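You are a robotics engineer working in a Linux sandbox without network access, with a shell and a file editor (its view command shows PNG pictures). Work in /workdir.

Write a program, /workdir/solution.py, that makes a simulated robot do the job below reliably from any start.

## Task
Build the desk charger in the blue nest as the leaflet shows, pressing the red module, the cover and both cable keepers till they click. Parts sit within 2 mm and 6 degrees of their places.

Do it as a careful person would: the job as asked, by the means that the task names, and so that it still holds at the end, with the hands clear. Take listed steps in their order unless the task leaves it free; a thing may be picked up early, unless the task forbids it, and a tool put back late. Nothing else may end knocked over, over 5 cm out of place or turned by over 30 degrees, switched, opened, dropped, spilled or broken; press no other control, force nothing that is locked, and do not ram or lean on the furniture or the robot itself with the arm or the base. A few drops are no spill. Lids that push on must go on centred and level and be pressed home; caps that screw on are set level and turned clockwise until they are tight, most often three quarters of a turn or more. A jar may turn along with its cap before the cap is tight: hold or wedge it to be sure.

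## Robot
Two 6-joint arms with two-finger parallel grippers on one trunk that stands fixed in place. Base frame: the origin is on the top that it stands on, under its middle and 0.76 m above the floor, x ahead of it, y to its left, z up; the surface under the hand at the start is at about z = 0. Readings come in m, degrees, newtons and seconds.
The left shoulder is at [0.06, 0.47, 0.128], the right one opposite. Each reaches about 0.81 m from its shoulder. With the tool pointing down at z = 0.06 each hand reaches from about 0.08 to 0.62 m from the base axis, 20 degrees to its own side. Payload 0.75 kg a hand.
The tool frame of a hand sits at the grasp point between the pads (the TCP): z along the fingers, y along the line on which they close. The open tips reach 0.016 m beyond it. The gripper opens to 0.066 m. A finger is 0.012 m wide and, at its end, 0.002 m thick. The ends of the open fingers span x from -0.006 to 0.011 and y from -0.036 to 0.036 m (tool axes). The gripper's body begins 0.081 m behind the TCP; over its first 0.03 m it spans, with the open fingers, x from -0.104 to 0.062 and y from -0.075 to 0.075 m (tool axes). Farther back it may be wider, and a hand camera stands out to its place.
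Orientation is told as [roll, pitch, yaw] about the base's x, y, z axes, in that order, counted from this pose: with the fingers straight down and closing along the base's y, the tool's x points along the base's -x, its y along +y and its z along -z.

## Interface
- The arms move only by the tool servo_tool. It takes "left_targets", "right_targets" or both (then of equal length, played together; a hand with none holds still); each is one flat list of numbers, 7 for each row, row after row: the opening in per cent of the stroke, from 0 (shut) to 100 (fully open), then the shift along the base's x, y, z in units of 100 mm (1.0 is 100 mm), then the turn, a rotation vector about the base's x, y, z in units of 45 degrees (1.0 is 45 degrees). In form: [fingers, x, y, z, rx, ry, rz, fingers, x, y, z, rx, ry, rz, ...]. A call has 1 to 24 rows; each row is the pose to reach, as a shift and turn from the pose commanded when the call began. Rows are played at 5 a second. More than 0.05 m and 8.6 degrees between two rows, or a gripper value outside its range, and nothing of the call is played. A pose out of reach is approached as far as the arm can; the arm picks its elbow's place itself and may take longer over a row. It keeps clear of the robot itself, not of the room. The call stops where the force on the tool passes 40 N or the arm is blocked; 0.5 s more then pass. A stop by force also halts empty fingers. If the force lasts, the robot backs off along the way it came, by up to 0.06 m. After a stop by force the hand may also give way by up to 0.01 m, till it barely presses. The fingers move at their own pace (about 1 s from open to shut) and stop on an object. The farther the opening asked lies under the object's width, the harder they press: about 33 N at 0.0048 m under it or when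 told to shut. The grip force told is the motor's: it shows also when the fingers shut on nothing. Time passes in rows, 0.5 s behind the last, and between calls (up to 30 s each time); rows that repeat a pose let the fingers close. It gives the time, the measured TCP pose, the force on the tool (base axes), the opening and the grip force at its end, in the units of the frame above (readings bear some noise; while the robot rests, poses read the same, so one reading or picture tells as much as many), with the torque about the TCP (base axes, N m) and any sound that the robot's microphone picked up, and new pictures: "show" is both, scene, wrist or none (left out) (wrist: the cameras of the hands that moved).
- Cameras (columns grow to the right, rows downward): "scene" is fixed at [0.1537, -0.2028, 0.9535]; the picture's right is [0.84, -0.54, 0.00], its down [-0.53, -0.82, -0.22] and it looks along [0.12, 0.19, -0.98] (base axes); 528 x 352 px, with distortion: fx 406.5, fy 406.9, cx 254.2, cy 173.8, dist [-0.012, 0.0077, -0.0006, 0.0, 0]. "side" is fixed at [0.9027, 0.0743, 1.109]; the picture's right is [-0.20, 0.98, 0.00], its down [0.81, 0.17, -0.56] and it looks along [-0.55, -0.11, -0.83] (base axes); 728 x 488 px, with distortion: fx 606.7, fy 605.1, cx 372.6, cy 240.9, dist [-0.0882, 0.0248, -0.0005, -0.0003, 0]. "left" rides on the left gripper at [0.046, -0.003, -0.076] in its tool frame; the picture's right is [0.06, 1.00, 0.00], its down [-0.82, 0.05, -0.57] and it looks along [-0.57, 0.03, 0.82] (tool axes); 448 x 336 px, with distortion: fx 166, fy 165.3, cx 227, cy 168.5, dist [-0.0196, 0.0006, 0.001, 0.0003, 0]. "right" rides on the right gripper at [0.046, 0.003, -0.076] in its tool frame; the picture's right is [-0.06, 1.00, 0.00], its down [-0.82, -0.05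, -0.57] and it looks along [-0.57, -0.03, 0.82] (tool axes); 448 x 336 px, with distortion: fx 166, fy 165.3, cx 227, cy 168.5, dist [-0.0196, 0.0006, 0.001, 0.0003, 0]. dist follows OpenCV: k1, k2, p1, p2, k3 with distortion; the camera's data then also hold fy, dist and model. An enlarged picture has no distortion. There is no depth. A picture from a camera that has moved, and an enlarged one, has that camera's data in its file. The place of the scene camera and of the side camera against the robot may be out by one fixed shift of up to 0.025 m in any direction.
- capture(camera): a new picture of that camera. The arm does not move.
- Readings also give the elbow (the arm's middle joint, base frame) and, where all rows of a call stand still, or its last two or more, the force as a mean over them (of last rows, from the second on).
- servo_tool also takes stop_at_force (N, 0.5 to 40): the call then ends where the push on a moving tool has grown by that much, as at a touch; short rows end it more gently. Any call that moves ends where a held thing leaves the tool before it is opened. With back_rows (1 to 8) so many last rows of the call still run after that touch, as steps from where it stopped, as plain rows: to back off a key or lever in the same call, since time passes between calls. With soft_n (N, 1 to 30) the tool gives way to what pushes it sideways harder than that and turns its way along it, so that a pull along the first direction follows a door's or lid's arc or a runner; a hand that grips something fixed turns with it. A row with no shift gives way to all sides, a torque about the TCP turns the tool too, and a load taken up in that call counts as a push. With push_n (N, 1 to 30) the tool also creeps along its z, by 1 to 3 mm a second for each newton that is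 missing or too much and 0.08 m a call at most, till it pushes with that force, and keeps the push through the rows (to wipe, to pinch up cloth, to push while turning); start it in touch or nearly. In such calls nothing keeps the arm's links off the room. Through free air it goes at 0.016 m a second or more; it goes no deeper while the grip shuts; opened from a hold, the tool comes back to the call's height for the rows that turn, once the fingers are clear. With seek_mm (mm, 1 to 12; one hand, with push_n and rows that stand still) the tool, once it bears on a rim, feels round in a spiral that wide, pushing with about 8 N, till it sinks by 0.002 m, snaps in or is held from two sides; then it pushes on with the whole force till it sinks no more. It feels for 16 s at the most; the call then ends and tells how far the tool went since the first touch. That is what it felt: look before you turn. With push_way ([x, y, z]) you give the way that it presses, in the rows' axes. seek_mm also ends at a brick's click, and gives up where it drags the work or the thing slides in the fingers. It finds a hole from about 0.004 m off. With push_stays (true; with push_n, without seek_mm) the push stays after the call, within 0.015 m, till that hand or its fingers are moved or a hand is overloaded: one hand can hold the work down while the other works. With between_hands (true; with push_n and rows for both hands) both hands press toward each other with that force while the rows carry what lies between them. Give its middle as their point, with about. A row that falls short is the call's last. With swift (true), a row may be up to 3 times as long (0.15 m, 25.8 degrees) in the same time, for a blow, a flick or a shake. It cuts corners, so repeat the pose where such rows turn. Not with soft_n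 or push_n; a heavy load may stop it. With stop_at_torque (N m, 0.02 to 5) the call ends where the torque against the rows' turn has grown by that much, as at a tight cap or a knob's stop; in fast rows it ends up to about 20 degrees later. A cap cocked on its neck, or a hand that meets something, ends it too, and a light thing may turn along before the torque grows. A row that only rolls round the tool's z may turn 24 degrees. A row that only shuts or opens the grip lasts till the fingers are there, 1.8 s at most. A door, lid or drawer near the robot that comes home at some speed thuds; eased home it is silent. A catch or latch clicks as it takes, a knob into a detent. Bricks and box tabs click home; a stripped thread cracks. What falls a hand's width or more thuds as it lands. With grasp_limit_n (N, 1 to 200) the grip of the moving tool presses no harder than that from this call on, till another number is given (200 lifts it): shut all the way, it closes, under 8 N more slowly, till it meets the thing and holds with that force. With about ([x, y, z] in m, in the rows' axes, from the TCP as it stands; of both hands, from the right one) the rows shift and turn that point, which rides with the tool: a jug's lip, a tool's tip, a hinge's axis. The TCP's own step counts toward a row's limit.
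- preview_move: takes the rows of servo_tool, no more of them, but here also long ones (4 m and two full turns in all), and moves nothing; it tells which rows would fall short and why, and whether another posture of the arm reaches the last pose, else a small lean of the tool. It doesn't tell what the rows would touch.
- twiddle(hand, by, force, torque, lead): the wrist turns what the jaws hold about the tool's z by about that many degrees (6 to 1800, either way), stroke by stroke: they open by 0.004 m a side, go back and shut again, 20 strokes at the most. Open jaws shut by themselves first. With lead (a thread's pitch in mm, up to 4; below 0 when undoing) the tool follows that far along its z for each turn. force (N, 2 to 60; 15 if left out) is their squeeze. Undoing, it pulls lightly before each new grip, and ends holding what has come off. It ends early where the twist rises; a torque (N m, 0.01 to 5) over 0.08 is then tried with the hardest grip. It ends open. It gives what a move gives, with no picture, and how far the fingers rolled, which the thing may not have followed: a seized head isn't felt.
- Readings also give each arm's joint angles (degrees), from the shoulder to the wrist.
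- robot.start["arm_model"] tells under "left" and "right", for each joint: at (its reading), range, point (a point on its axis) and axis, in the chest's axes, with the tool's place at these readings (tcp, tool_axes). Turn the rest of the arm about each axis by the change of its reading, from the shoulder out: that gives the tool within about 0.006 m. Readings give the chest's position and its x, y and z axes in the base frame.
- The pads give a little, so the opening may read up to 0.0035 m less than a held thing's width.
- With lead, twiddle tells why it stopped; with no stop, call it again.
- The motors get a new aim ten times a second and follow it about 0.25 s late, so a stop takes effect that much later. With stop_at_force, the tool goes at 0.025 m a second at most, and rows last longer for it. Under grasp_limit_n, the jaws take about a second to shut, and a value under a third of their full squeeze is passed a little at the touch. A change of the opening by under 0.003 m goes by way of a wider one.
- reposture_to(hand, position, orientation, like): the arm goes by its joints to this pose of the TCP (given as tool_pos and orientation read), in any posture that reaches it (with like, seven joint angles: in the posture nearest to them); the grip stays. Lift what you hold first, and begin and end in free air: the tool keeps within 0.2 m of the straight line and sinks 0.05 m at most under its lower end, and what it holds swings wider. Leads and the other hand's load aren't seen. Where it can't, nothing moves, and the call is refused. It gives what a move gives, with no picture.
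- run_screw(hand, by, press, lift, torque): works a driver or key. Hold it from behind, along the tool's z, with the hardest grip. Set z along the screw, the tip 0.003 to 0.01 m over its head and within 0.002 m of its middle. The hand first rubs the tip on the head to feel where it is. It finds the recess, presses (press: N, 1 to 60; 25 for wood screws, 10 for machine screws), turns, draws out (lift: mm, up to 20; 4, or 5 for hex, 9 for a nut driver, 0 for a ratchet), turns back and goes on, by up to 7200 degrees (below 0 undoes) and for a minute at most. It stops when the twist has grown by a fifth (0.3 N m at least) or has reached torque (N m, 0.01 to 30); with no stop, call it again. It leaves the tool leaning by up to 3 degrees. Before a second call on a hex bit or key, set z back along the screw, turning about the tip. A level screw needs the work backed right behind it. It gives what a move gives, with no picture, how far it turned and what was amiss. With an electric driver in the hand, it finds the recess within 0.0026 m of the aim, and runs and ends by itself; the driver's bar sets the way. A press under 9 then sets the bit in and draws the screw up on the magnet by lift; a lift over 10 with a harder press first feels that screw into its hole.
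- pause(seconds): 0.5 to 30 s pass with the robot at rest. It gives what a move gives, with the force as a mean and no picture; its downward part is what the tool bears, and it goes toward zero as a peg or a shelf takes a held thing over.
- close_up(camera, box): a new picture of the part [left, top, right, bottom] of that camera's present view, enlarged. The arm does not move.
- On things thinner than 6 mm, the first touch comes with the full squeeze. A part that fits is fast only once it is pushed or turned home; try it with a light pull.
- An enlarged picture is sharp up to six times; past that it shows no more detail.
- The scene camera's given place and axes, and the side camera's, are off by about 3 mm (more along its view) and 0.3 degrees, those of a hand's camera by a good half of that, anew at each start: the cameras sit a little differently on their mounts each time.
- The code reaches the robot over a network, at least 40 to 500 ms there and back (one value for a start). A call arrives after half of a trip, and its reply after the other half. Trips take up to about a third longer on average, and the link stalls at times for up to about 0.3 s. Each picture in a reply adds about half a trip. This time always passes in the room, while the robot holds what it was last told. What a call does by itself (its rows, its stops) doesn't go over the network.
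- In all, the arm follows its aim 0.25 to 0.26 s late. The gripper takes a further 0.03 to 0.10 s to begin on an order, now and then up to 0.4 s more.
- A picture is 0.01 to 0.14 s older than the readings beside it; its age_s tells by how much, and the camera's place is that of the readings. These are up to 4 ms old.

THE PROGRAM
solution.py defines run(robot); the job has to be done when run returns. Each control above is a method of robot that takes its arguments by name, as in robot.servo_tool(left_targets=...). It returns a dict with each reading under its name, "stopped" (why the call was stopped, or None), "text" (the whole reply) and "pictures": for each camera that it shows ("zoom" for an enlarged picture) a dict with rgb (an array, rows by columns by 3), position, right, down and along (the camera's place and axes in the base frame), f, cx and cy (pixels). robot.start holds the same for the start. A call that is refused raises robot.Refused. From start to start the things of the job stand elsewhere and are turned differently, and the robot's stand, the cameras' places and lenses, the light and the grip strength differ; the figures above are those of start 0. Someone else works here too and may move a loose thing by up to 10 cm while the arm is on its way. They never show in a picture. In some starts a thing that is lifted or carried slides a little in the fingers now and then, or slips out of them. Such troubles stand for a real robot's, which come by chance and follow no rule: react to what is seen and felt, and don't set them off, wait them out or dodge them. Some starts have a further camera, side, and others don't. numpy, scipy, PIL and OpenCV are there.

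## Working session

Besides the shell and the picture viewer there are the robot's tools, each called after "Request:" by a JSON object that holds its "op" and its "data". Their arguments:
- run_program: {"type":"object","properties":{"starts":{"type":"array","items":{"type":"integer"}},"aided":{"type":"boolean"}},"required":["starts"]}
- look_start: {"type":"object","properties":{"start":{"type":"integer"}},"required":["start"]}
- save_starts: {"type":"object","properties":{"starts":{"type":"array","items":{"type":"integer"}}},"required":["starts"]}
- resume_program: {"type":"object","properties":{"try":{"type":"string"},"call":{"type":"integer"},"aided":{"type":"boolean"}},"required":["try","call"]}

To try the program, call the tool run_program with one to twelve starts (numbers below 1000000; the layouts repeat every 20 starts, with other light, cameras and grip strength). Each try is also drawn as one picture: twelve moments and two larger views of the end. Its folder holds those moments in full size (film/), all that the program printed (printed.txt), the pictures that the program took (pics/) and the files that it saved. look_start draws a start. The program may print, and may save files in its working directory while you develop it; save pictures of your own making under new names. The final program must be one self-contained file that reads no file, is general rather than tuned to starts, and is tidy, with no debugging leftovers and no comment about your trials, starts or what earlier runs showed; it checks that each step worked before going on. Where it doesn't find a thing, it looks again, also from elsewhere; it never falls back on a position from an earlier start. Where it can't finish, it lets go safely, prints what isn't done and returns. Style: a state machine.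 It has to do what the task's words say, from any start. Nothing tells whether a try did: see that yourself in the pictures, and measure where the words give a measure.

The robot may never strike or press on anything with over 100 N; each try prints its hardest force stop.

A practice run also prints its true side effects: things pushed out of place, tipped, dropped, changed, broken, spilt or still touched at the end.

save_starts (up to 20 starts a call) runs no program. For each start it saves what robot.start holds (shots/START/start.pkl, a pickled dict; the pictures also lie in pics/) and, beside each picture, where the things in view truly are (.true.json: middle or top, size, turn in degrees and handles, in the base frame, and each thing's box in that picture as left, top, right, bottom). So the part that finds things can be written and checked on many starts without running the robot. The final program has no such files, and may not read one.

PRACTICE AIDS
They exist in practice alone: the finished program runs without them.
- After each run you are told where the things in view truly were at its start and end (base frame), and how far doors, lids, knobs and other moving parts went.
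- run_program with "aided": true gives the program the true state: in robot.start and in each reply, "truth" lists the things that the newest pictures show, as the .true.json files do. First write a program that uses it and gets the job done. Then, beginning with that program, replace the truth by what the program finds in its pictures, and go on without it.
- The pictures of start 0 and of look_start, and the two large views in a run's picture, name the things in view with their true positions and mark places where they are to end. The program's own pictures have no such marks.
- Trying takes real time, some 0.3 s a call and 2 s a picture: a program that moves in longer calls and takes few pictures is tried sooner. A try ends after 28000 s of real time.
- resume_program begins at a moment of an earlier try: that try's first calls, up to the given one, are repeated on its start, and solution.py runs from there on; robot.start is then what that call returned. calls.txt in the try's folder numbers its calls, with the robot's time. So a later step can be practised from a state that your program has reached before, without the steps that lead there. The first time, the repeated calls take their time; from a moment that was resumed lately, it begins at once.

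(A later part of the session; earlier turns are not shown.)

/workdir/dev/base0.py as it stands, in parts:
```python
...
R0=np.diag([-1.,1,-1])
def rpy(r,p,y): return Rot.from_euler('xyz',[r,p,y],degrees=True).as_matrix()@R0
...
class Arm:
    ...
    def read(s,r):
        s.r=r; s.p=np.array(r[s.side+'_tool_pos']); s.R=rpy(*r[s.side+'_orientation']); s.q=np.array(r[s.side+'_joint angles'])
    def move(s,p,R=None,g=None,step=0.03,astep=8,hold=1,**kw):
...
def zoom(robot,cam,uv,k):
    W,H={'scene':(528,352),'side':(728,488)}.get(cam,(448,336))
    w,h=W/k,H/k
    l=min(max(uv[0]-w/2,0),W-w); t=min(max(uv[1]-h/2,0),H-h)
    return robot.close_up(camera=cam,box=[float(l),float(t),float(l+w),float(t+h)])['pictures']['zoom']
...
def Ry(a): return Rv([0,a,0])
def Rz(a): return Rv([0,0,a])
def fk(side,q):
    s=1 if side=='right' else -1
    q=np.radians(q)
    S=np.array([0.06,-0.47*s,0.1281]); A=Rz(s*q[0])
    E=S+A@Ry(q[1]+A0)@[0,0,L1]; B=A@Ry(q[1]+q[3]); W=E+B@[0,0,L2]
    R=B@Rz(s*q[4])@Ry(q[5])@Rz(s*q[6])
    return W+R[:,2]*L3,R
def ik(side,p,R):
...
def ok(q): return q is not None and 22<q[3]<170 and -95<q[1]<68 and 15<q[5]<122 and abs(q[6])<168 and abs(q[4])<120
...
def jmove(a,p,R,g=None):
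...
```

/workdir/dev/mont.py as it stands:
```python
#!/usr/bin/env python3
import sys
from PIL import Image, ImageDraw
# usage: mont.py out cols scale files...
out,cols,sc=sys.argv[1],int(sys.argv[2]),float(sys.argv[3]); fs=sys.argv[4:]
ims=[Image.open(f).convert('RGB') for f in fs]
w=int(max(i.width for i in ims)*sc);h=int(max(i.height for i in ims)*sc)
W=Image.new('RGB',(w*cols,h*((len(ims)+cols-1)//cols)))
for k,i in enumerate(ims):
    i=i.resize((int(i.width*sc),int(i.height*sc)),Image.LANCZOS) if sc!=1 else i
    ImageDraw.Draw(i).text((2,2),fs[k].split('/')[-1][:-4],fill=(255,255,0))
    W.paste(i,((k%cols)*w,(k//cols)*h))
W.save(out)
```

View /workdir/pics/z.png

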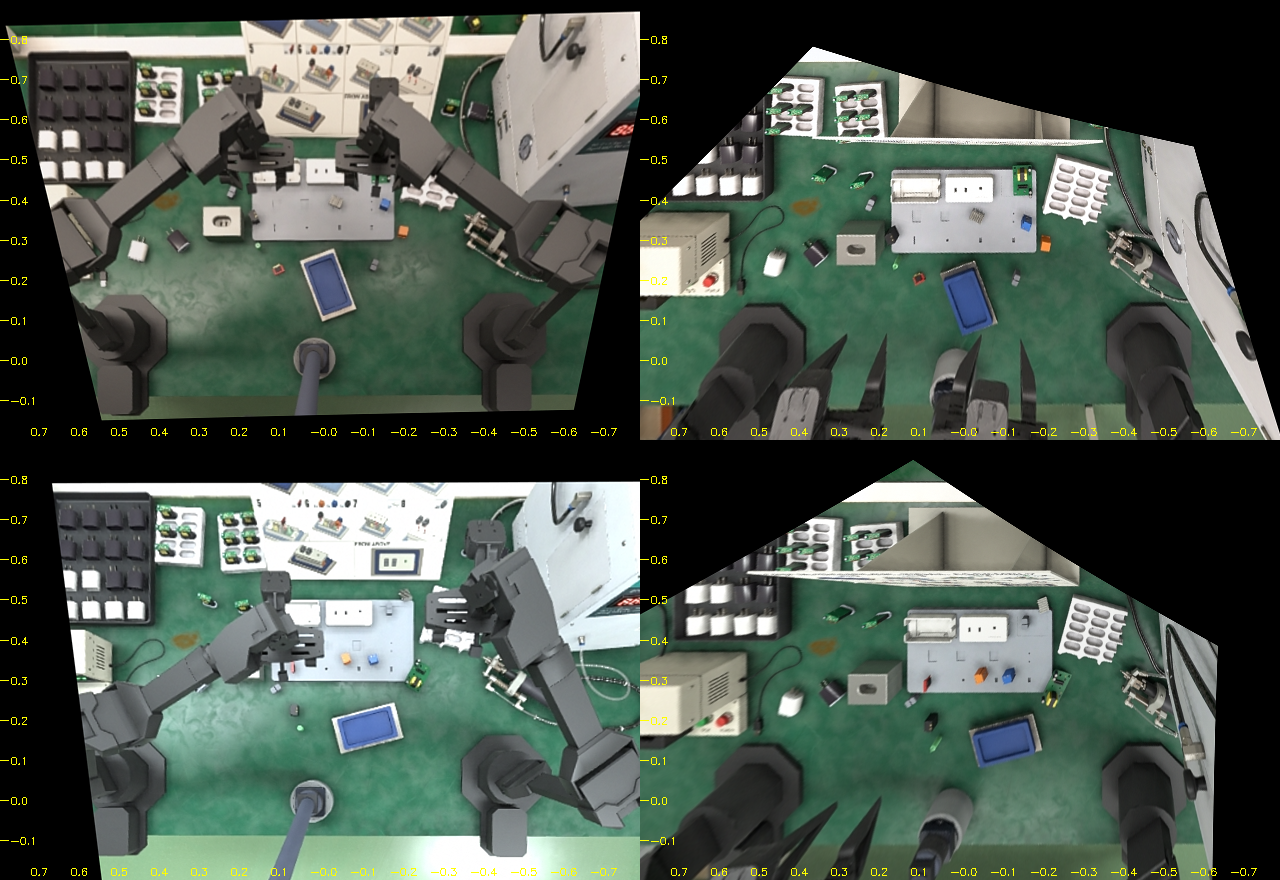

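View /workdir/pics/z2.png

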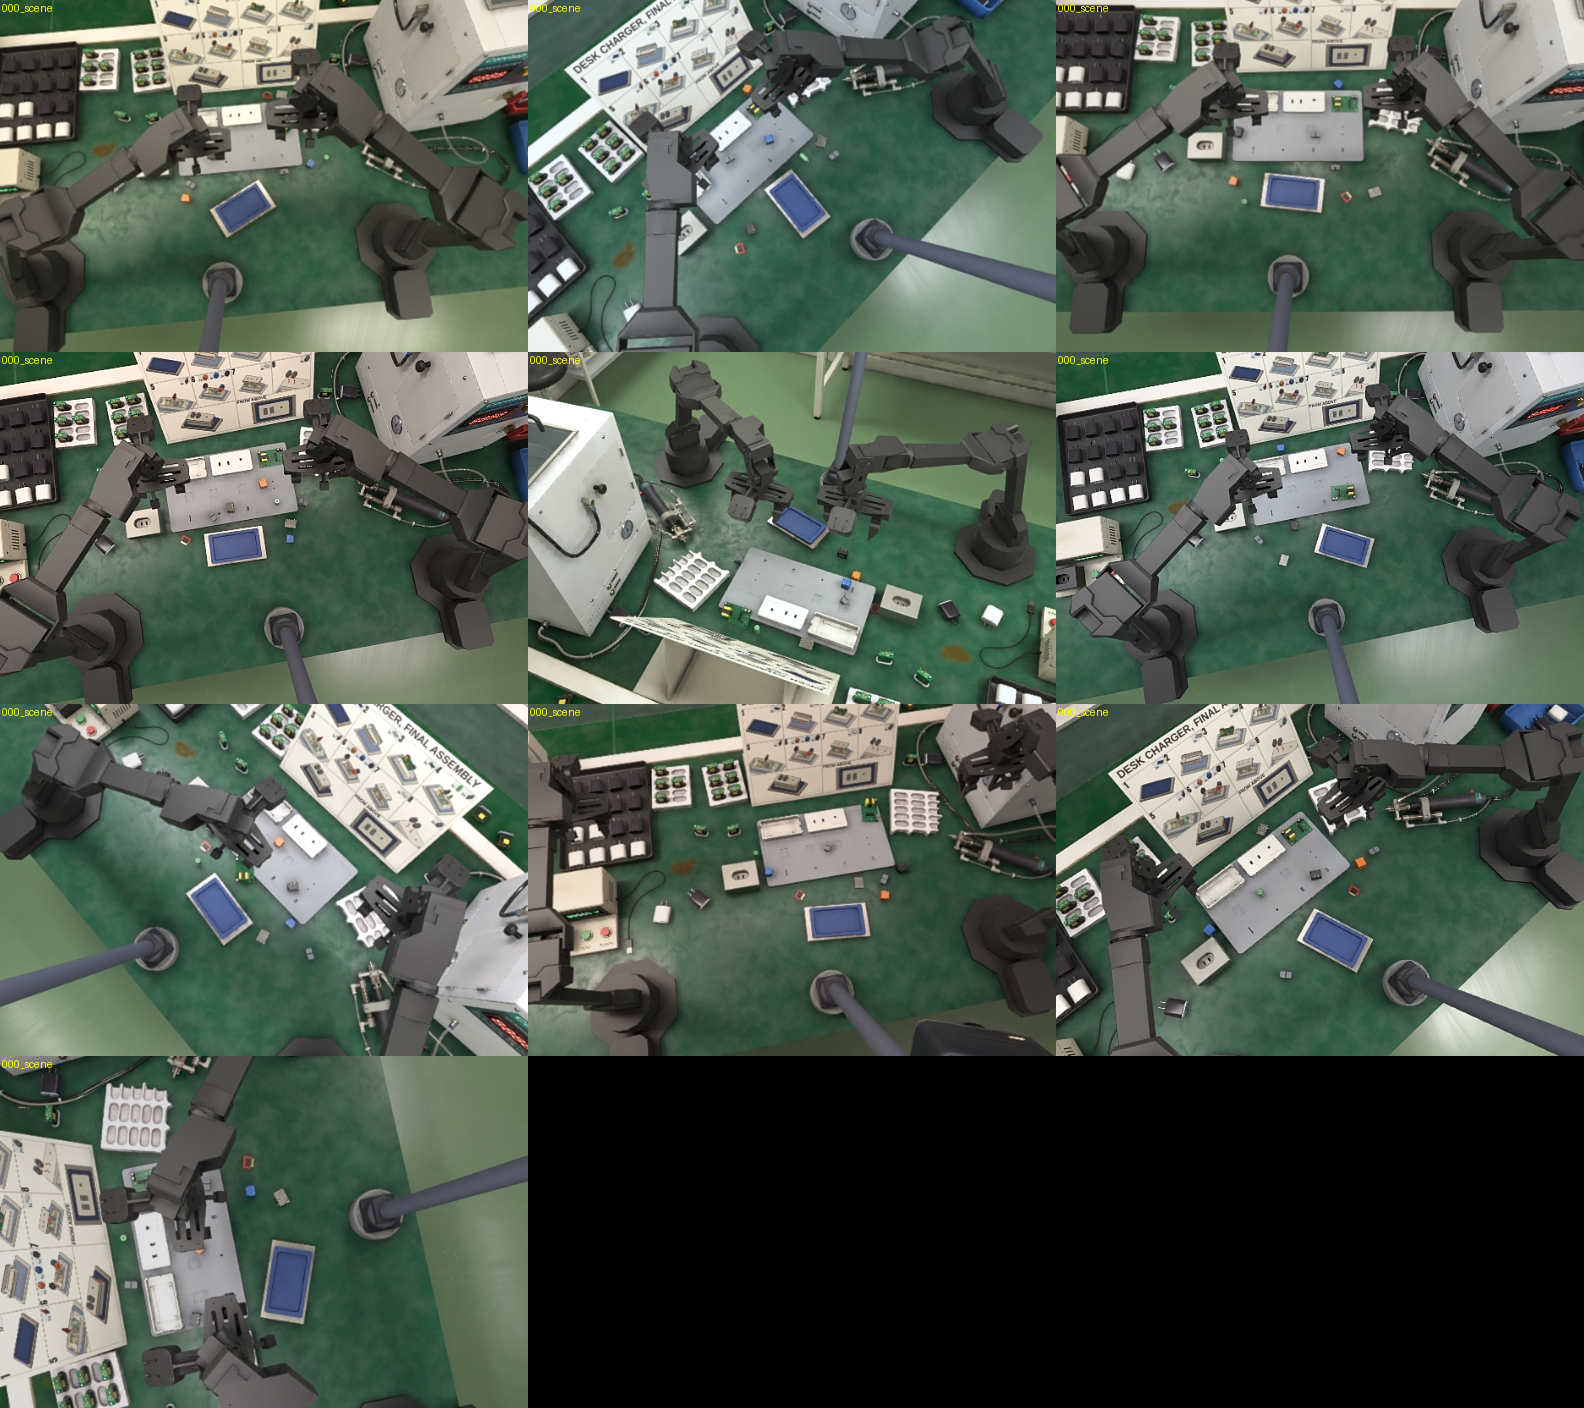

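```bash
cd /workdir; cat > /tmp/t.py <<'E'
exec(open('/workdir/dev/base0.py').read())
for s in range(20):
    d=pickle.load(open(f'/workdir/shots/{s}/start.pkl','rb'))
    print(s,d['left_tool_pos'],d['left_orientation'],d['left_joint angles'],'|',d['right_tool_pos'],d['right_orientation'],d['right_joint angles'])
E
python3 /tmp/t.py
cat > dev/e2.py <<'E'
from PIL import Image
LOG=[]
HOME={'left':[0.2,0.25,0.17],'right':[0.2,-0.25,0.17]}
def keep(name,a,pic,t=None):
    Image.fromarray(pic['rgb']).save(name+'.png')
    e=dict(name=name,cam={k:v for k,v in pic.items() if k!='rgb'},truth=t)
    if a: e.update(side=a.side,q=a.q.copy(),p=a.p.copy(),R=a.R.copy(),cp=a.cp.copy(),cR=a.cR.copy(),F=a.r[a.side+'_ft_force'],w=a.r[a.side+'_grip_width'])
    LOG.append(e)
def polar(side,h,r,z,roll=0):
    s=1 if side=='right' else -1
    return np.array([0.06+r*np.cos(np.radians(h)),-0.47*s+s*r*np.sin(np.radians(h)),z]),rpy(0,0,s*h+roll)
def pj(p,P):
    import cv2
    d=np.atleast_2d(P)-p['position']; c=d@np.c_[p['right'],p['down'],p['along']]
    return cv2.projectPoints(c,np.zeros(3),np.zeros(3),np.array([[p['f'],0,p['cx']],[0,p['fy'],p['cy']],[0,0,1]]),p['dist'])[0][:,0]
def aim(a,c):
    w=robot0['pictures'][a.side]; R00=rpy(*robot0[a.side+'_orientation']); M=a.R@R00.T
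    v=dict(w,position=a.p+M@(w['position']-robot0[a.side+'_tool_pos']),right=M@w['right'],down=M@w['down'],along=M@w['along'])
    return pj(v,c)[0]
def run(robot):
    global robot0
    robot0=robot.start
    A={'left':Arm(robot,'left'),'right':Arm(robot,'right')}
    rng=np.random.default_rng(int(abs(robot.start['pictures']['scene']['position'][0])*1e4))
    for s,a in A.items():
        jmove(a,*polar(s,a.q[0],0.17,max(a.p[2],0.2)))
        jmove(a,*polar(s,150,0.2,0.2))
    r=robot.capture(camera='scene'); keep('scene',None,r['pictures']['scene'],r['truth']); sc=r['pictures']['scene']
    T=r['truth']
    ty=[t for t in T if t['name']=='kit tray']; ty=ty[0]['centre'][1] if ty else 0
    k=0
    for x in (0.22,0.44):
        for y in (-0.2,0,0.2):
            keep(f'tile{k}',None,zoom(robot,'scene',pj(sc,[x,y+ty,0])[0],2.6*400/sc['f']),T); k+=1
    for s,a in A.items(): jmove(a,*polar(s,70,0.22,0.17))
    want=['assembly nest','lower housing','top cover','main board','orange port block','blue port block','cooling block','light guide','control module','cable keeper','mains inlet']
    jobs=[(t,'left' if t['centre'][1]>0 else 'right') for t in T if t['name'] in want]
    jobs+=[(t,'right' if s=='left' else 'left') for t,s in jobs if t['name']=='assembly nest']
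    for side,a in A.items():
      for i,(t,s) in enumerate(jobs):
        if s!=side: continue
        S=np.array([0.06,0.47 if side=='left' else -0.47])
        big=max(t['size'])>0.08; nest=t['name']=='assembly nest'
        for k,y0 in enumerate(np.linspace(-130,130,6 if nest else 3)*(1 if a.q[6]*(1 if side=='left' else -1)<0 else -1)):
            c=np.array(t['centre']); h=np.degrees(np.arctan2(c[1]-S[1],c[0]-S[0]))
            for tr in range(60):
                yaw=y0+rng.uniform(-30,30); lean=rng.uniform(0,tr*0.8)
                tilt=rng.uniform(-15,25)
                R=Rz(np.radians(h))@Ry(-np.radians(lean))@Rz(np.radians(yaw))@Ry(-np.radians(tilt))@R0
                off=[rng.uniform(-0.005,0.04),0,rng.uniform(0.085,0.12) if nest else 0.075 if big else rng.uniform(0.035,0.06)]
                if big: off[0]=0.035
                p=c-R@np.array(off)
                q=ik(side,p,R)
                body=p+np.array([[-0.115,y,z] for y in(-0.04,0.04) for z in (-0.08,-0.13)]+[[x,y,-0.08] for x in(-0.03,0.062) for y in (-0.075,0.075)]+[[0,y,0.016] for y in(-0.04,0.04)])@R.T
                if ok(q) and body[:,2].min()>0.05 and (body[:,0]-0.53*body[:,2]).max()<0.53 and body[:,1].min()>ty-0.40 and body[:,0].min()>0.05: break
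            else: print('no',t['name'],y0); continue
            # go by way of a higher pose
            for pp,RR in ((a.cp,a.cR),(p,R)):
                pass
            qa=ik(side,a.cp,a.cR); qm=(qa+q)/2; qm[1]-=10; qm[3]+=4
            jmove(a,*fk(side,qm)); jmove(a,p,R)
            nm=f"{t['name'].replace(' ','_')}{i}_{k}"
            rr=robot.close_up(camera=side,box=box(aim(a,c),1.8 if big else 2.8 if t['name']=='main board' else 4.2))
            tt=[u for u in rr['truth'] if u['name']==t['name']]
            if tt: t=min(tt,key=lambda u:np.linalg.norm(np.array(u['centre'])-c))
            keep(nm,a,rr['pictures']['zoom'],t)
      qm=ik(side,a.cp,a.cR); qm[1]-=25; jmove(a,*fk(side,qm))
      jmove(a,*polar(side,70,0.22,0.17))
      for g in (100,50,0):
          a.move(a.cp,g=g,hold=5)
          keep(f'fing_{side}_{g}',a,robot.close_up(camera=side,box=box((227,150),2.5))['pictures']['zoom'])
    pickle.dump(LOG,open('log.pkl','wb'))
def box(uv,k):
    W,H=448,336; w,h=W/k,H/k
    l=min(max(uv[0]-w/2,0),W-w); t=min(max(uv[1]-h/2,0),H-h)
    return [float(l),float(t),float(l+w),float(t+h)]
E
cat dev/base0.py dev/e2.py > solution.py
```

```text
0 [0.2872, 0.0136, 0.2127] [1.2, 0.6, -0.5] [63.5, 35.9, 0.0, 39.3, 0.1, 106.1, 63.0] | [0.3138, -0.2776, 0.3043] [-0.7, 0.8, 0.1] [37.2, -5.4, 0.0, 81.5, 0.0, 105.0, 37.0]
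1 [0.3289, 0.127, 0.213] [1.0, 0.8, -0.4] [51.9, 16.1, 0.0, 71.4, 0.0, 93.8, 51.5] | [0.3096, -0.1697, 0.2455] [-0.9, 0.7, 0.3] [50.3, 7.0, 0.0, 77.9, 0.0, 96.3, 49.9]
2 [0.3443, 0.0758, 0.2414] [1.0, 0.8, -0.4] [54.2, 30.3, 0.0, 43.4, 0.1, 107.6, 53.7] | [0.3029, -0.1818, 0.2442] [-0.8, 0.8, 0.3] [49.8, 4.3, 0.0, 81.7, 0.1, 95.2, 49.4]
3 [0.3387, 0.0977, 0.2133] [1.0, 0.8, -0.4] [53.2, 22.8, 0.0, 61.1, 0.0, 97.4, 52.7] | [0.3058, -0.1761, 0.2634] [-0.7, 0.7, 0.1] [50.0, 5.9, 0.0, 75.9, 0.1, 99.3, 49.8]
4 [0.3358, 0.108, 0.2135] [1.0, 0.8, -0.2] [52.7, 20.5, 0.0, 64.7, 0.1, 96.1, 52.4] | [0.3272, -0.1293, 0.2138] [-1.0, 0.9, 0.5] [51.9, 15.5, 0.0, 72.1, 0.1, 93.7, 51.4]
5 [0.3423, 0.0834, 0.2131] [1.1, 0.8, -0.4] [53.9, 26.3, 0.0, 55.6, 0.0, 99.5, 53.4] | [0.4006, -0.3586, 0.2569] [-0.5, 1.1, 0.2] [18.2, 0.9, 0.0, 83.5, -0.1, 96.8, 18.0]
6 [0.3233, 0.2661, 0.2925] [0.7, 0.9, -0.1] [37.7, -3.1, 0.0, 81.3, 0.0, 102.9, 37.6] | [0.3454, -0.0639, 0.2125] [-1.1, 0.9, 0.6] [54.9, 31.4, 0.0, 47.2, 0.1, 102.8, 54.3]
7 [0.2869, 0.0177, 0.2125] [1.3, 0.7, -0.5] [63.3, 34.7, 0.0, 41.6, 0.1, 105.2, 62.8] | [0.2992, -0.2933, 0.3341] [-0.6, 0.8, 0.1] [36.5, -7.8, 0.0, 78.3, 0.0, 110.6, 36.3]
8 [0.3921, 0.3488, 0.2626] [0.5, 1.1, -0.1] [20.1, 0.0, 0.0, 83.4, -0.1, 97.8, 20.0] | [0.3499, -0.0318, 0.2125] [-1.1, 0.8, 0.6] [56.5, 43.8, 0.0, 24.9, 0.1, 112.7, 55.9]
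9 [0.3326, 0.1161, 0.2128] [0.9, 0.8, -0.3] [52.4, 18.5, 0.0, 68.0, 0.1, 94.8, 52.0] | [0.2744, -0.0854, 0.2644] [-1.1, 0.6, 0.5] [60.8, 18.8, 0.0, 57.4, 0.0, 105.0, 60.3]
10 [0.2866, 0.0195, 0.2124] [1.2, 0.7, -0.5] [63.3, 34.0, 0.0, 42.8, 0.1, 104.6, 62.7] | [0.2873, -0.2069, 0.298] [-0.9, 0.7, 0.2] [49.2, 0.1, 0.0, 76.5, 0.0, 104.6, 48.9]
11 [0.3571, 0.217, 0.2144] [0.8, 0.9, -0.2] [40.4, 6.8, 0.0, 84.1, 0.0, 90.4, 40.2] | [0.3489, -0.0419, 0.2124] [-1.1, 0.8, 0.4] [56.0, 38.9, 0.0, 34.1, 0.1, 108.5, 55.5]
12 [0.3362, 0.1054, 0.2122] [1.1, 0.8, -0.3] [52.8, 21.0, 0.0, 64.2, 0.0, 96.2, 52.5] | [0.3493, -0.229, 0.2145] [-0.7, 0.9, 0.3] [39.8, 4.1, 0.0, 87.6, 0.1, 89.4, 39.5]
13 [0.3564, 0.2176, 0.2135] [0.8, 1.0, -0.2] [40.4, 6.6, 0.0, 84.5, 0.0, 90.2, 40.1] | [0.3354, -0.11, 0.2125] [-1.2, 0.9, -0.2] [52.6, 20.1, 0.0, 65.5, 0.0, 95.8, 52.8]
14 [0.3301, 0.1252, 0.2479] [0.8, 0.8, -0.4] [51.9, 17.3, 0.0, 62.9, 0.1, 101.0, 51.5] | [0.3396, -0.0913, 0.2134] [-1.0, 0.7, 0.3] [53.6, 24.2, 0.0, 59.0, 0.0, 98.0, 53.2]
15 [0.331, 0.1226, 0.2136] [1.0, 0.9, -0.3] [52.0, 17.2, 0.0, 69.6, 0.1, 94.5, 51.7] | [0.3714, -0.1897, 0.2144] [-0.8, 0.9, 0.2] [42.0, 12.5, 0.0, 76.3, 0.1, 92.5, 41.7]
16 [0.2866, 0.0188, 0.2126] [1.2, 0.7, -0.5] [63.3, 34.2, 0.0, 42.5, 0.1, 104.8, 62.8] | [0.3501, -0.296, 0.2878] [-0.6, 0.9, 0.1] [31.0, -2.3, 0.0, 81.2, 0.0, 102.1, 30.8]
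17 [0.3957, 0.4682, 0.2479] [0.1, 1.1, 0.0] [0.3, -3.7, 0.0, 90.6, -0.1, 94.3, 0.3] | [0.3542, -0.3893, 0.2554] [-0.4, 1.0, -0.2] [15.4, -9.4, 0.0, 95.3, -0.1, 95.2, 15.5]
18 [0.4107, 0.2817, 0.2144] [0.6, 1.1, -0.2] [28.2, 8.3, 0.0, 82.1, 0.0, 90.9, 27.9] | [0.335, -0.1085, 0.2133] [-0.9, 0.9, 0.4] [52.7, 20.2, 0.0, 65.1, 0.2, 95.9, 52.2]
19 [0.316, 0.1579, 0.2442] [0.9, 0.8, -0.3] [50.6, 9.7, 0.0, 74.5, 0.1, 97.0, 50.3] | [0.3453, -0.0628, 0.2126] [-1.1, 0.9, 0.6] [55.0, 31.7, 0.0, 46.7, 0.1, 103.0, 54.4]
```

Request:
{"op": "run_program", "data": {"starts": [0,3,8,14], "aided": true}}

```text
start 0: the program ran to its end; ended at 242 s after 159 calls; force stops 0; side effects: none; picture: runs/007_start0/film.png
truly, at the start (base frame, m): assembly nest middle [0.19, -0.075, 0.011], turned -76.0 degrees; lower housing middle [0.46, 0.158, 0.021], turned 179.0 degrees; main board middle [0.517, -0.119, 0.018], turned -81.0 degrees; mains inlet middle [0.254, 0.15, 0.011], turned 110.0 degrees; blue port block middle [0.517, -0.065, 0.009], turned 6.0 degrees; orange port block middle [0.362, 0.066, 0.023], turned 162.0 degrees; cooling block middle [0.379, -0.142, 0.021], turned -90.0 degrees; light guide middle [0.277, 0.058, 0.016], turned 4.0 degrees; control module middle [0.202, 0.063, 0.003], turned -66.0 degrees; top cover middle [0.277, -0.224, 0.013], turned 178.0 degrees; cable keeper middle [0.445, -0.027, 0.02], turned -50.0 degrees; cable keeper middle [0.348, -0.014, 0.02], turned 127.0 degrees; feeder side door middle [0.445, -0.459, 0.271], turned to 0.0 degrees (shut 0.0, open 110.0); kit tray middle [0.395, -0.022, 0.006], turned -90.0 degrees; closing jig middle [0.33, 0.22, 0.021], turned -90.0 degrees; torn foam tray middle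 [0.446, -0.294, 0.01], turned -105.0 degrees
truly, at the end (base frame, m): assembly nest middle [0.19, -0.075, 0.011], turned -76.0 degrees; lower housing middle [0.46, 0.158, 0.021], turned 179.0 degrees; main board middle [0.517, -0.119, 0.018], turned -81.0 degrees; mains inlet middle [0.254, 0.15, 0.011], turned 110.0 degrees; blue port block middle [0.517, -0.065, 0.009], turned 6.0 degrees; orange port block middle [0.362, 0.066, 0.023], turned 162.0 degrees; cooling block middle [0.379, -0.142, 0.021], turned -90.0 degrees; light guide middle [0.277, 0.058, 0.016], turned 4.0 degrees; control module middle [0.202, 0.063, 0.003], turned -66.0 degrees; top cover middle [0.277, -0.224, 0.013], turned 178.0 degrees; cable keeper middle [0.445, -0.027, 0.02], turned -50.0 degrees; cable keeper middle [0.348, -0.014, 0.02], turned 127.0 degrees; fitted charger board middle [0.291, 0.334, 0.01], turned -50.0 degrees; charger middle [0.3, 0.342, 0.01], turned -50.0 degrees; closing jig middle [0.33, 0.22, 0.021], turned -90.0 degrees; charger middle [0.278, 0.433, 0.01], turned -105.0 degrees
truly, parts that move: feeder side door turns from 0 (shut) to 110 (open) degrees: 0 at the start, 0 to 0 on the way, 0 at the end; direction switch slides from 0 (shut) to 12 (open) mm: 0 at the start, 0 to 0 on the way, 0 at the end; tester power button slides from 0 (shut) to 3 (open) mm: -0 at the start, -0 to -0 on the way, -0 at the end
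no blue port block 130.0
no blue port block -130.0

start 3: the program ran to its end; ended at 240 s after 156 calls; force stops 0; side effects: none; picture: runs/007_start3/film.png
truly, at the start (base frame, m): assembly nest middle [0.17, -0.093, 0.011], turned 160.0 degrees; lower housing middle [0.457, -0.01, 0.02], turned -90.0 degrees; main board middle [0.455, -0.25, 0.022], turned -90.0 degrees; mains inlet middle [0.437, 0.086, 0.011], turned -178.0 degrees; blue port block middle [0.384, -0.232, 0.023], turned 130.0 degrees; orange port block middle [0.371, -0.272, 0.023], turned 117.0 degrees; cooling block middle [0.521, 0.049, 0.005], turned -2.0 degrees; light guide middle [0.22, -0.257, 0.016], turned -73.0 degrees; control module middle [0.325, -0.002, 0.018], turned -90.0 degrees; top cover middle [0.457, -0.138, 0.018], turned -90.0 degrees; cable keeper middle [0.512, -0.251, 0.007], turned 164.0 degrees; cable keeper middle [0.262, -0.271, 0.008], turned -48.0 degrees; closing jig middle [0.33, 0.12, 0.021], turned -90.0 degrees; screwed charger board middle [0.475, 0.12, 0.02], turned -80.0 degrees; fitted charger board middle [0.291, 0.234, 0.01], turned -50.0 degrees; charger middle [0.3, 0.242, 0.01], turned -50.0 degrees
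truly, at the end (base frame, m): assembly nest middle [0.17, -0.093, 0.011], turned 160.0 degrees; lower housing middle [0.457, -0.01, 0.02], turned -90.0 degrees; main board middle [0.455, -0.25, 0.022], turned -90.0 degrees; mains inlet middle [0.437, 0.086, 0.011], turned -178.0 degrees; blue port block middle [0.384, -0.232, 0.023], turned 130.0 degrees; orange port block middle [0.371, -0.272, 0.023], turned 117.0 degrees; cooling block middle [0.521, 0.049, 0.005], turned -2.0 degrees; light guide middle [0.22, -0.257, 0.016], turned -73.0 degrees; control module middle [0.325, -0.002, 0.018], turned -90.0 degrees; top cover middle [0.457, -0.138, 0.018], turned -90.0 degrees; cable keeper middle [0.512, -0.251, 0.007], turned 164.0 degrees; cable keeper middle [0.262, -0.271, 0.008], turned -48.0 degrees; fitted charger board middle [0.267, 0.336, 0.01], turned -105.0 degrees; charger middle [0.278, 0.333, 0.01], turned -105.0 degrees; fitted charger board middle [0.291, 0.234, 0.01], turned -50.0 degrees; charger middle [0.3, 0.242, 0.01], turned -50.0 degrees
truly, parts that move: tester power button slides from 0 (shut) to 3 (open) mm: -0 at the start, -0 to -0 on the way, -0 at the end; feeder side door turns from 0 (shut) to 110 (open) degrees: 0 at the start, 0 to 0 on the way, 0 at the end; test button slides from 0 (shut) to 3 (open) mm: -0 at the start, -0 to -0 on the way, -0 at the end
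no cooling block 130.0
no cooling block -130.0
no cable keeper 130.0

start 8: the program ran to its end; ended at 255 s after 150 calls; force stops 1, the hardest at 40 N; side effects: none; picture: runs/007_start8/film.png
truly, at the start (base frame, m): assembly nest middle [0.186, 0.089, 0.011], turned 20.0 degrees; lower housing middle [0.472, 0.19, 0.022], turned 1.0 degrees; main board middle [0.364, 0.127, 0.023], turned 177.0 degrees; mains inlet middle [0.348, 0.232, 0.023], turned -118.0 degrees; blue port block middle [0.354, -0.027, 0.023], turned 78.0 degrees; orange port block middle [0.519, -0.021, 0.011], turned -155.0 degrees; cooling block middle [0.199, -0.157, 0.005], turned -64.0 degrees; light guide middle [0.272, -0.006, 0.006], turned 90.0 degrees; control module middle [0.436, 0.272, 0.003], turned -164.0 degrees; top cover middle [0.457, 0.062, 0.018], turned -90.0 degrees; cable keeper middle [0.264, 0.221, 0.008], turned -68.0 degrees; cable keeper middle [0.379, -0.064, 0.02], turned 71.0 degrees; kit tray middle [0.395, 0.078, 0.006], turned -90.0 degrees; closing jig middle [0.33, 0.32, 0.021], turned -90.0 degrees; screwed charger board middle [0.475, 0.32, 0.02], turned -80.0 degrees; screwed charger board middle [0.49, 0.41, 0.02], turned -110.0 degrees
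truly, at the end (base frame, m): assembly nest middle [0.186, 0.089, 0.011], turned 20.0 degrees; lower housing middle [0.472, 0.19, 0.022], turned 1.0 degrees; main board middle [0.364, 0.127, 0.023], turned 177.0 degrees; mains inlet middle [0.348, 0.232, 0.023], turned -118.0 degrees; blue port block middle [0.354, -0.027, 0.023], turned 78.0 degrees; orange port block middle [0.519, -0.021, 0.011], turned -155.0 degrees; cooling block middle [0.199, -0.158, 0.005], turned -66.0 degrees; light guide middle [0.272, -0.006, 0.006], turned 90.0 degrees; control module middle [0.436, 0.272, 0.003], turned -164.0 degrees; top cover middle [0.457, 0.062, 0.018], turned -90.0 degrees; cable keeper middle [0.264, 0.221, 0.008], turned -68.0 degrees; cable keeper middle [0.379, -0.064, 0.02], turned 71.0 degrees; electric screwdriver middle [0.268, -0.37, 0.02], turned -33.0 degrees; closing jig middle [0.33, 0.32, 0.021], turned -90.0 degrees; fitted charger board middle [0.291, 0.434, 0.01], turned -50.0 degrees; charger middle [0.301, 0.442, 0.01], turned -50.0 degrees
truly, parts that move: feeder side door turns from 0 (shut) to 110 (open) degrees: 0 at the start, 0 to 0 on the way, 0 at the end
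no control module -130.0
no control module 130.0
no orange port block -130.0
no orange port block 130.0
no cooling block 130.0
STOPPED stopped in row 17 (right hand): the force on the tool passed its limit at 40 N (the readings are from after the stop); the commanded pose is now the measured one

start 14: the program ran to its end; ended at 246 s after 157 calls; force stops 0; side effects: none; picture: runs/007_start14/film.png
truly, at the start (base frame, m): assembly nest middle [0.175, -0.053, 0.011], turned -106.0 degrees; lower housing middle [0.457, 0.14, 0.02], turned -90.0 degrees; main board middle [0.503, -0.095, 0.02], turned 91.0 degrees; mains inlet middle [0.223, 0.091, 0.011], turned 179.0 degrees; blue port block middle [0.322, 0.129, 0.023], turned 176.0 degrees; orange port block middle [0.283, 0.145, 0.011], turned -93.0 degrees; cooling block middle [0.507, 0.091, 0.009], turned -180.0 degrees; light guide middle [0.519, -0.029, 0.016], turned 147.0 degrees; control module middle [0.349, 0.214, 0.003], turned 160.0 degrees; top cover middle [0.457, 0.012, 0.018], turned -90.0 degrees; cable keeper middle [0.348, -0.158, 0.011], turned 180.0 degrees; cable keeper middle [0.364, 0.139, 0.02], turned -105.0 degrees; kit tray middle [0.395, 0.028, 0.006], turned -90.0 degrees; closing jig middle [0.33, 0.27, 0.021], turned -90.0 degrees; torn foam tray middle [0.446, -0.244, 0.01], turned -105.0 degrees; screwed charger board middle [0.475, 0.27, 0.02], turned -80.0 degrees
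truly, at the end (base frame, m): assembly nest middle [0.175, -0.053, 0.011], turned -106.0 degrees; lower housing middle [0.457, 0.14, 0.02], turned -90.0 degrees; main board middle [0.503, -0.095, 0.02], turned 91.0 degrees; mains inlet middle [0.223, 0.091, 0.011], turned 179.0 degrees; blue port block middle [0.322, 0.129, 0.023], turned 176.0 degrees; orange port block middle [0.283, 0.145, 0.011], turned -93.0 degrees; cooling block middle [0.507, 0.091, 0.009], turned -180.0 degrees; light guide middle [0.519, -0.029, 0.016], turned 147.0 degrees; control module middle [0.349, 0.214, 0.003], turned 160.0 degrees; top cover middle [0.457, 0.012, 0.018], turned -90.0 degrees; cable keeper middle [0.348, -0.158, 0.011], turned 180.0 degrees; cable keeper middle [0.364, 0.139, 0.02], turned -105.0 degrees; closing jig middle [0.33, 0.27, 0.021], turned -90.0 degrees; fitted charger board middle [0.291, 0.384, 0.01], turned -50.0 degrees; charger middle [0.301, 0.392, 0.01], turned -50.0 degrees; electric screwdriver middle [0.268, -0.42, 0.02], turned -33.0 degrees
truly, parts that move: feeder side door turns from 0 (shut) to 110 (open) degrees: 0 at the start, 0 to 0 on the way, 0 at the end; direction switch slides from 0 (shut) to 12 (open) mm: 0 at the start, 0 to 0 on the way, 0 at the end
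no cooling block -130.0
no control module -130.0
no light guide -130.0
```

```bash
cd /workdir; ls runs; for d in runs/00[7-9]* runs/010*; do stat -c '%y %n' $d/solution.py $d/log.pkl; done
```

```text
002_start1
003_start0
004_start1
005_start1
006_start1
007_start0
007_start14
007_start3
007_start8
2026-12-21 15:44:51.882293056 +0000 runs/007_start0/solution.py
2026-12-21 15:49:59.980756741 +0000 runs/007_start0/log.pkl
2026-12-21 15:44:54.076017719 +0000 runs/007_start14/solution.py
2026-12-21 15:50:04.880756902 +0000 runs/007_start14/log.pkl
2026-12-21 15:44:49.604842891 +0000 runs/007_start3/solution.py
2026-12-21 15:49:55.220756585 +0000 runs/007_start3/log.pkl
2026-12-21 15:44:59.819277826 +0000 runs/007_start8/solution.py
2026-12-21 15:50:10.828757098 +0000 runs/007_start8/log.pklstat: cannot statx 'runs/010*/solution.py': No such file or directory
stat: cannot statx 'runs/010*/log.pkl': No such file or directory
```

```bash
cd /workdir/runs; ../dev/mont.py ../pics/z.png 4 1 007_start{0,3}/control_module*.png 007_start8/light_guide*.png 007_start14/cable_keeper*.png 007_start3/cable_keeper10*.png; ../dev/mont.py ../pics/z2.png 4 1 007_start{0,14}/cooling*.png 007_start0/blue*.png 007_start0/orange*.png  007_start0/main_b*.png 007_start8/main_b*.png 007_start0/fing_left_{100,0}.png
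```

```text
(no output)
```

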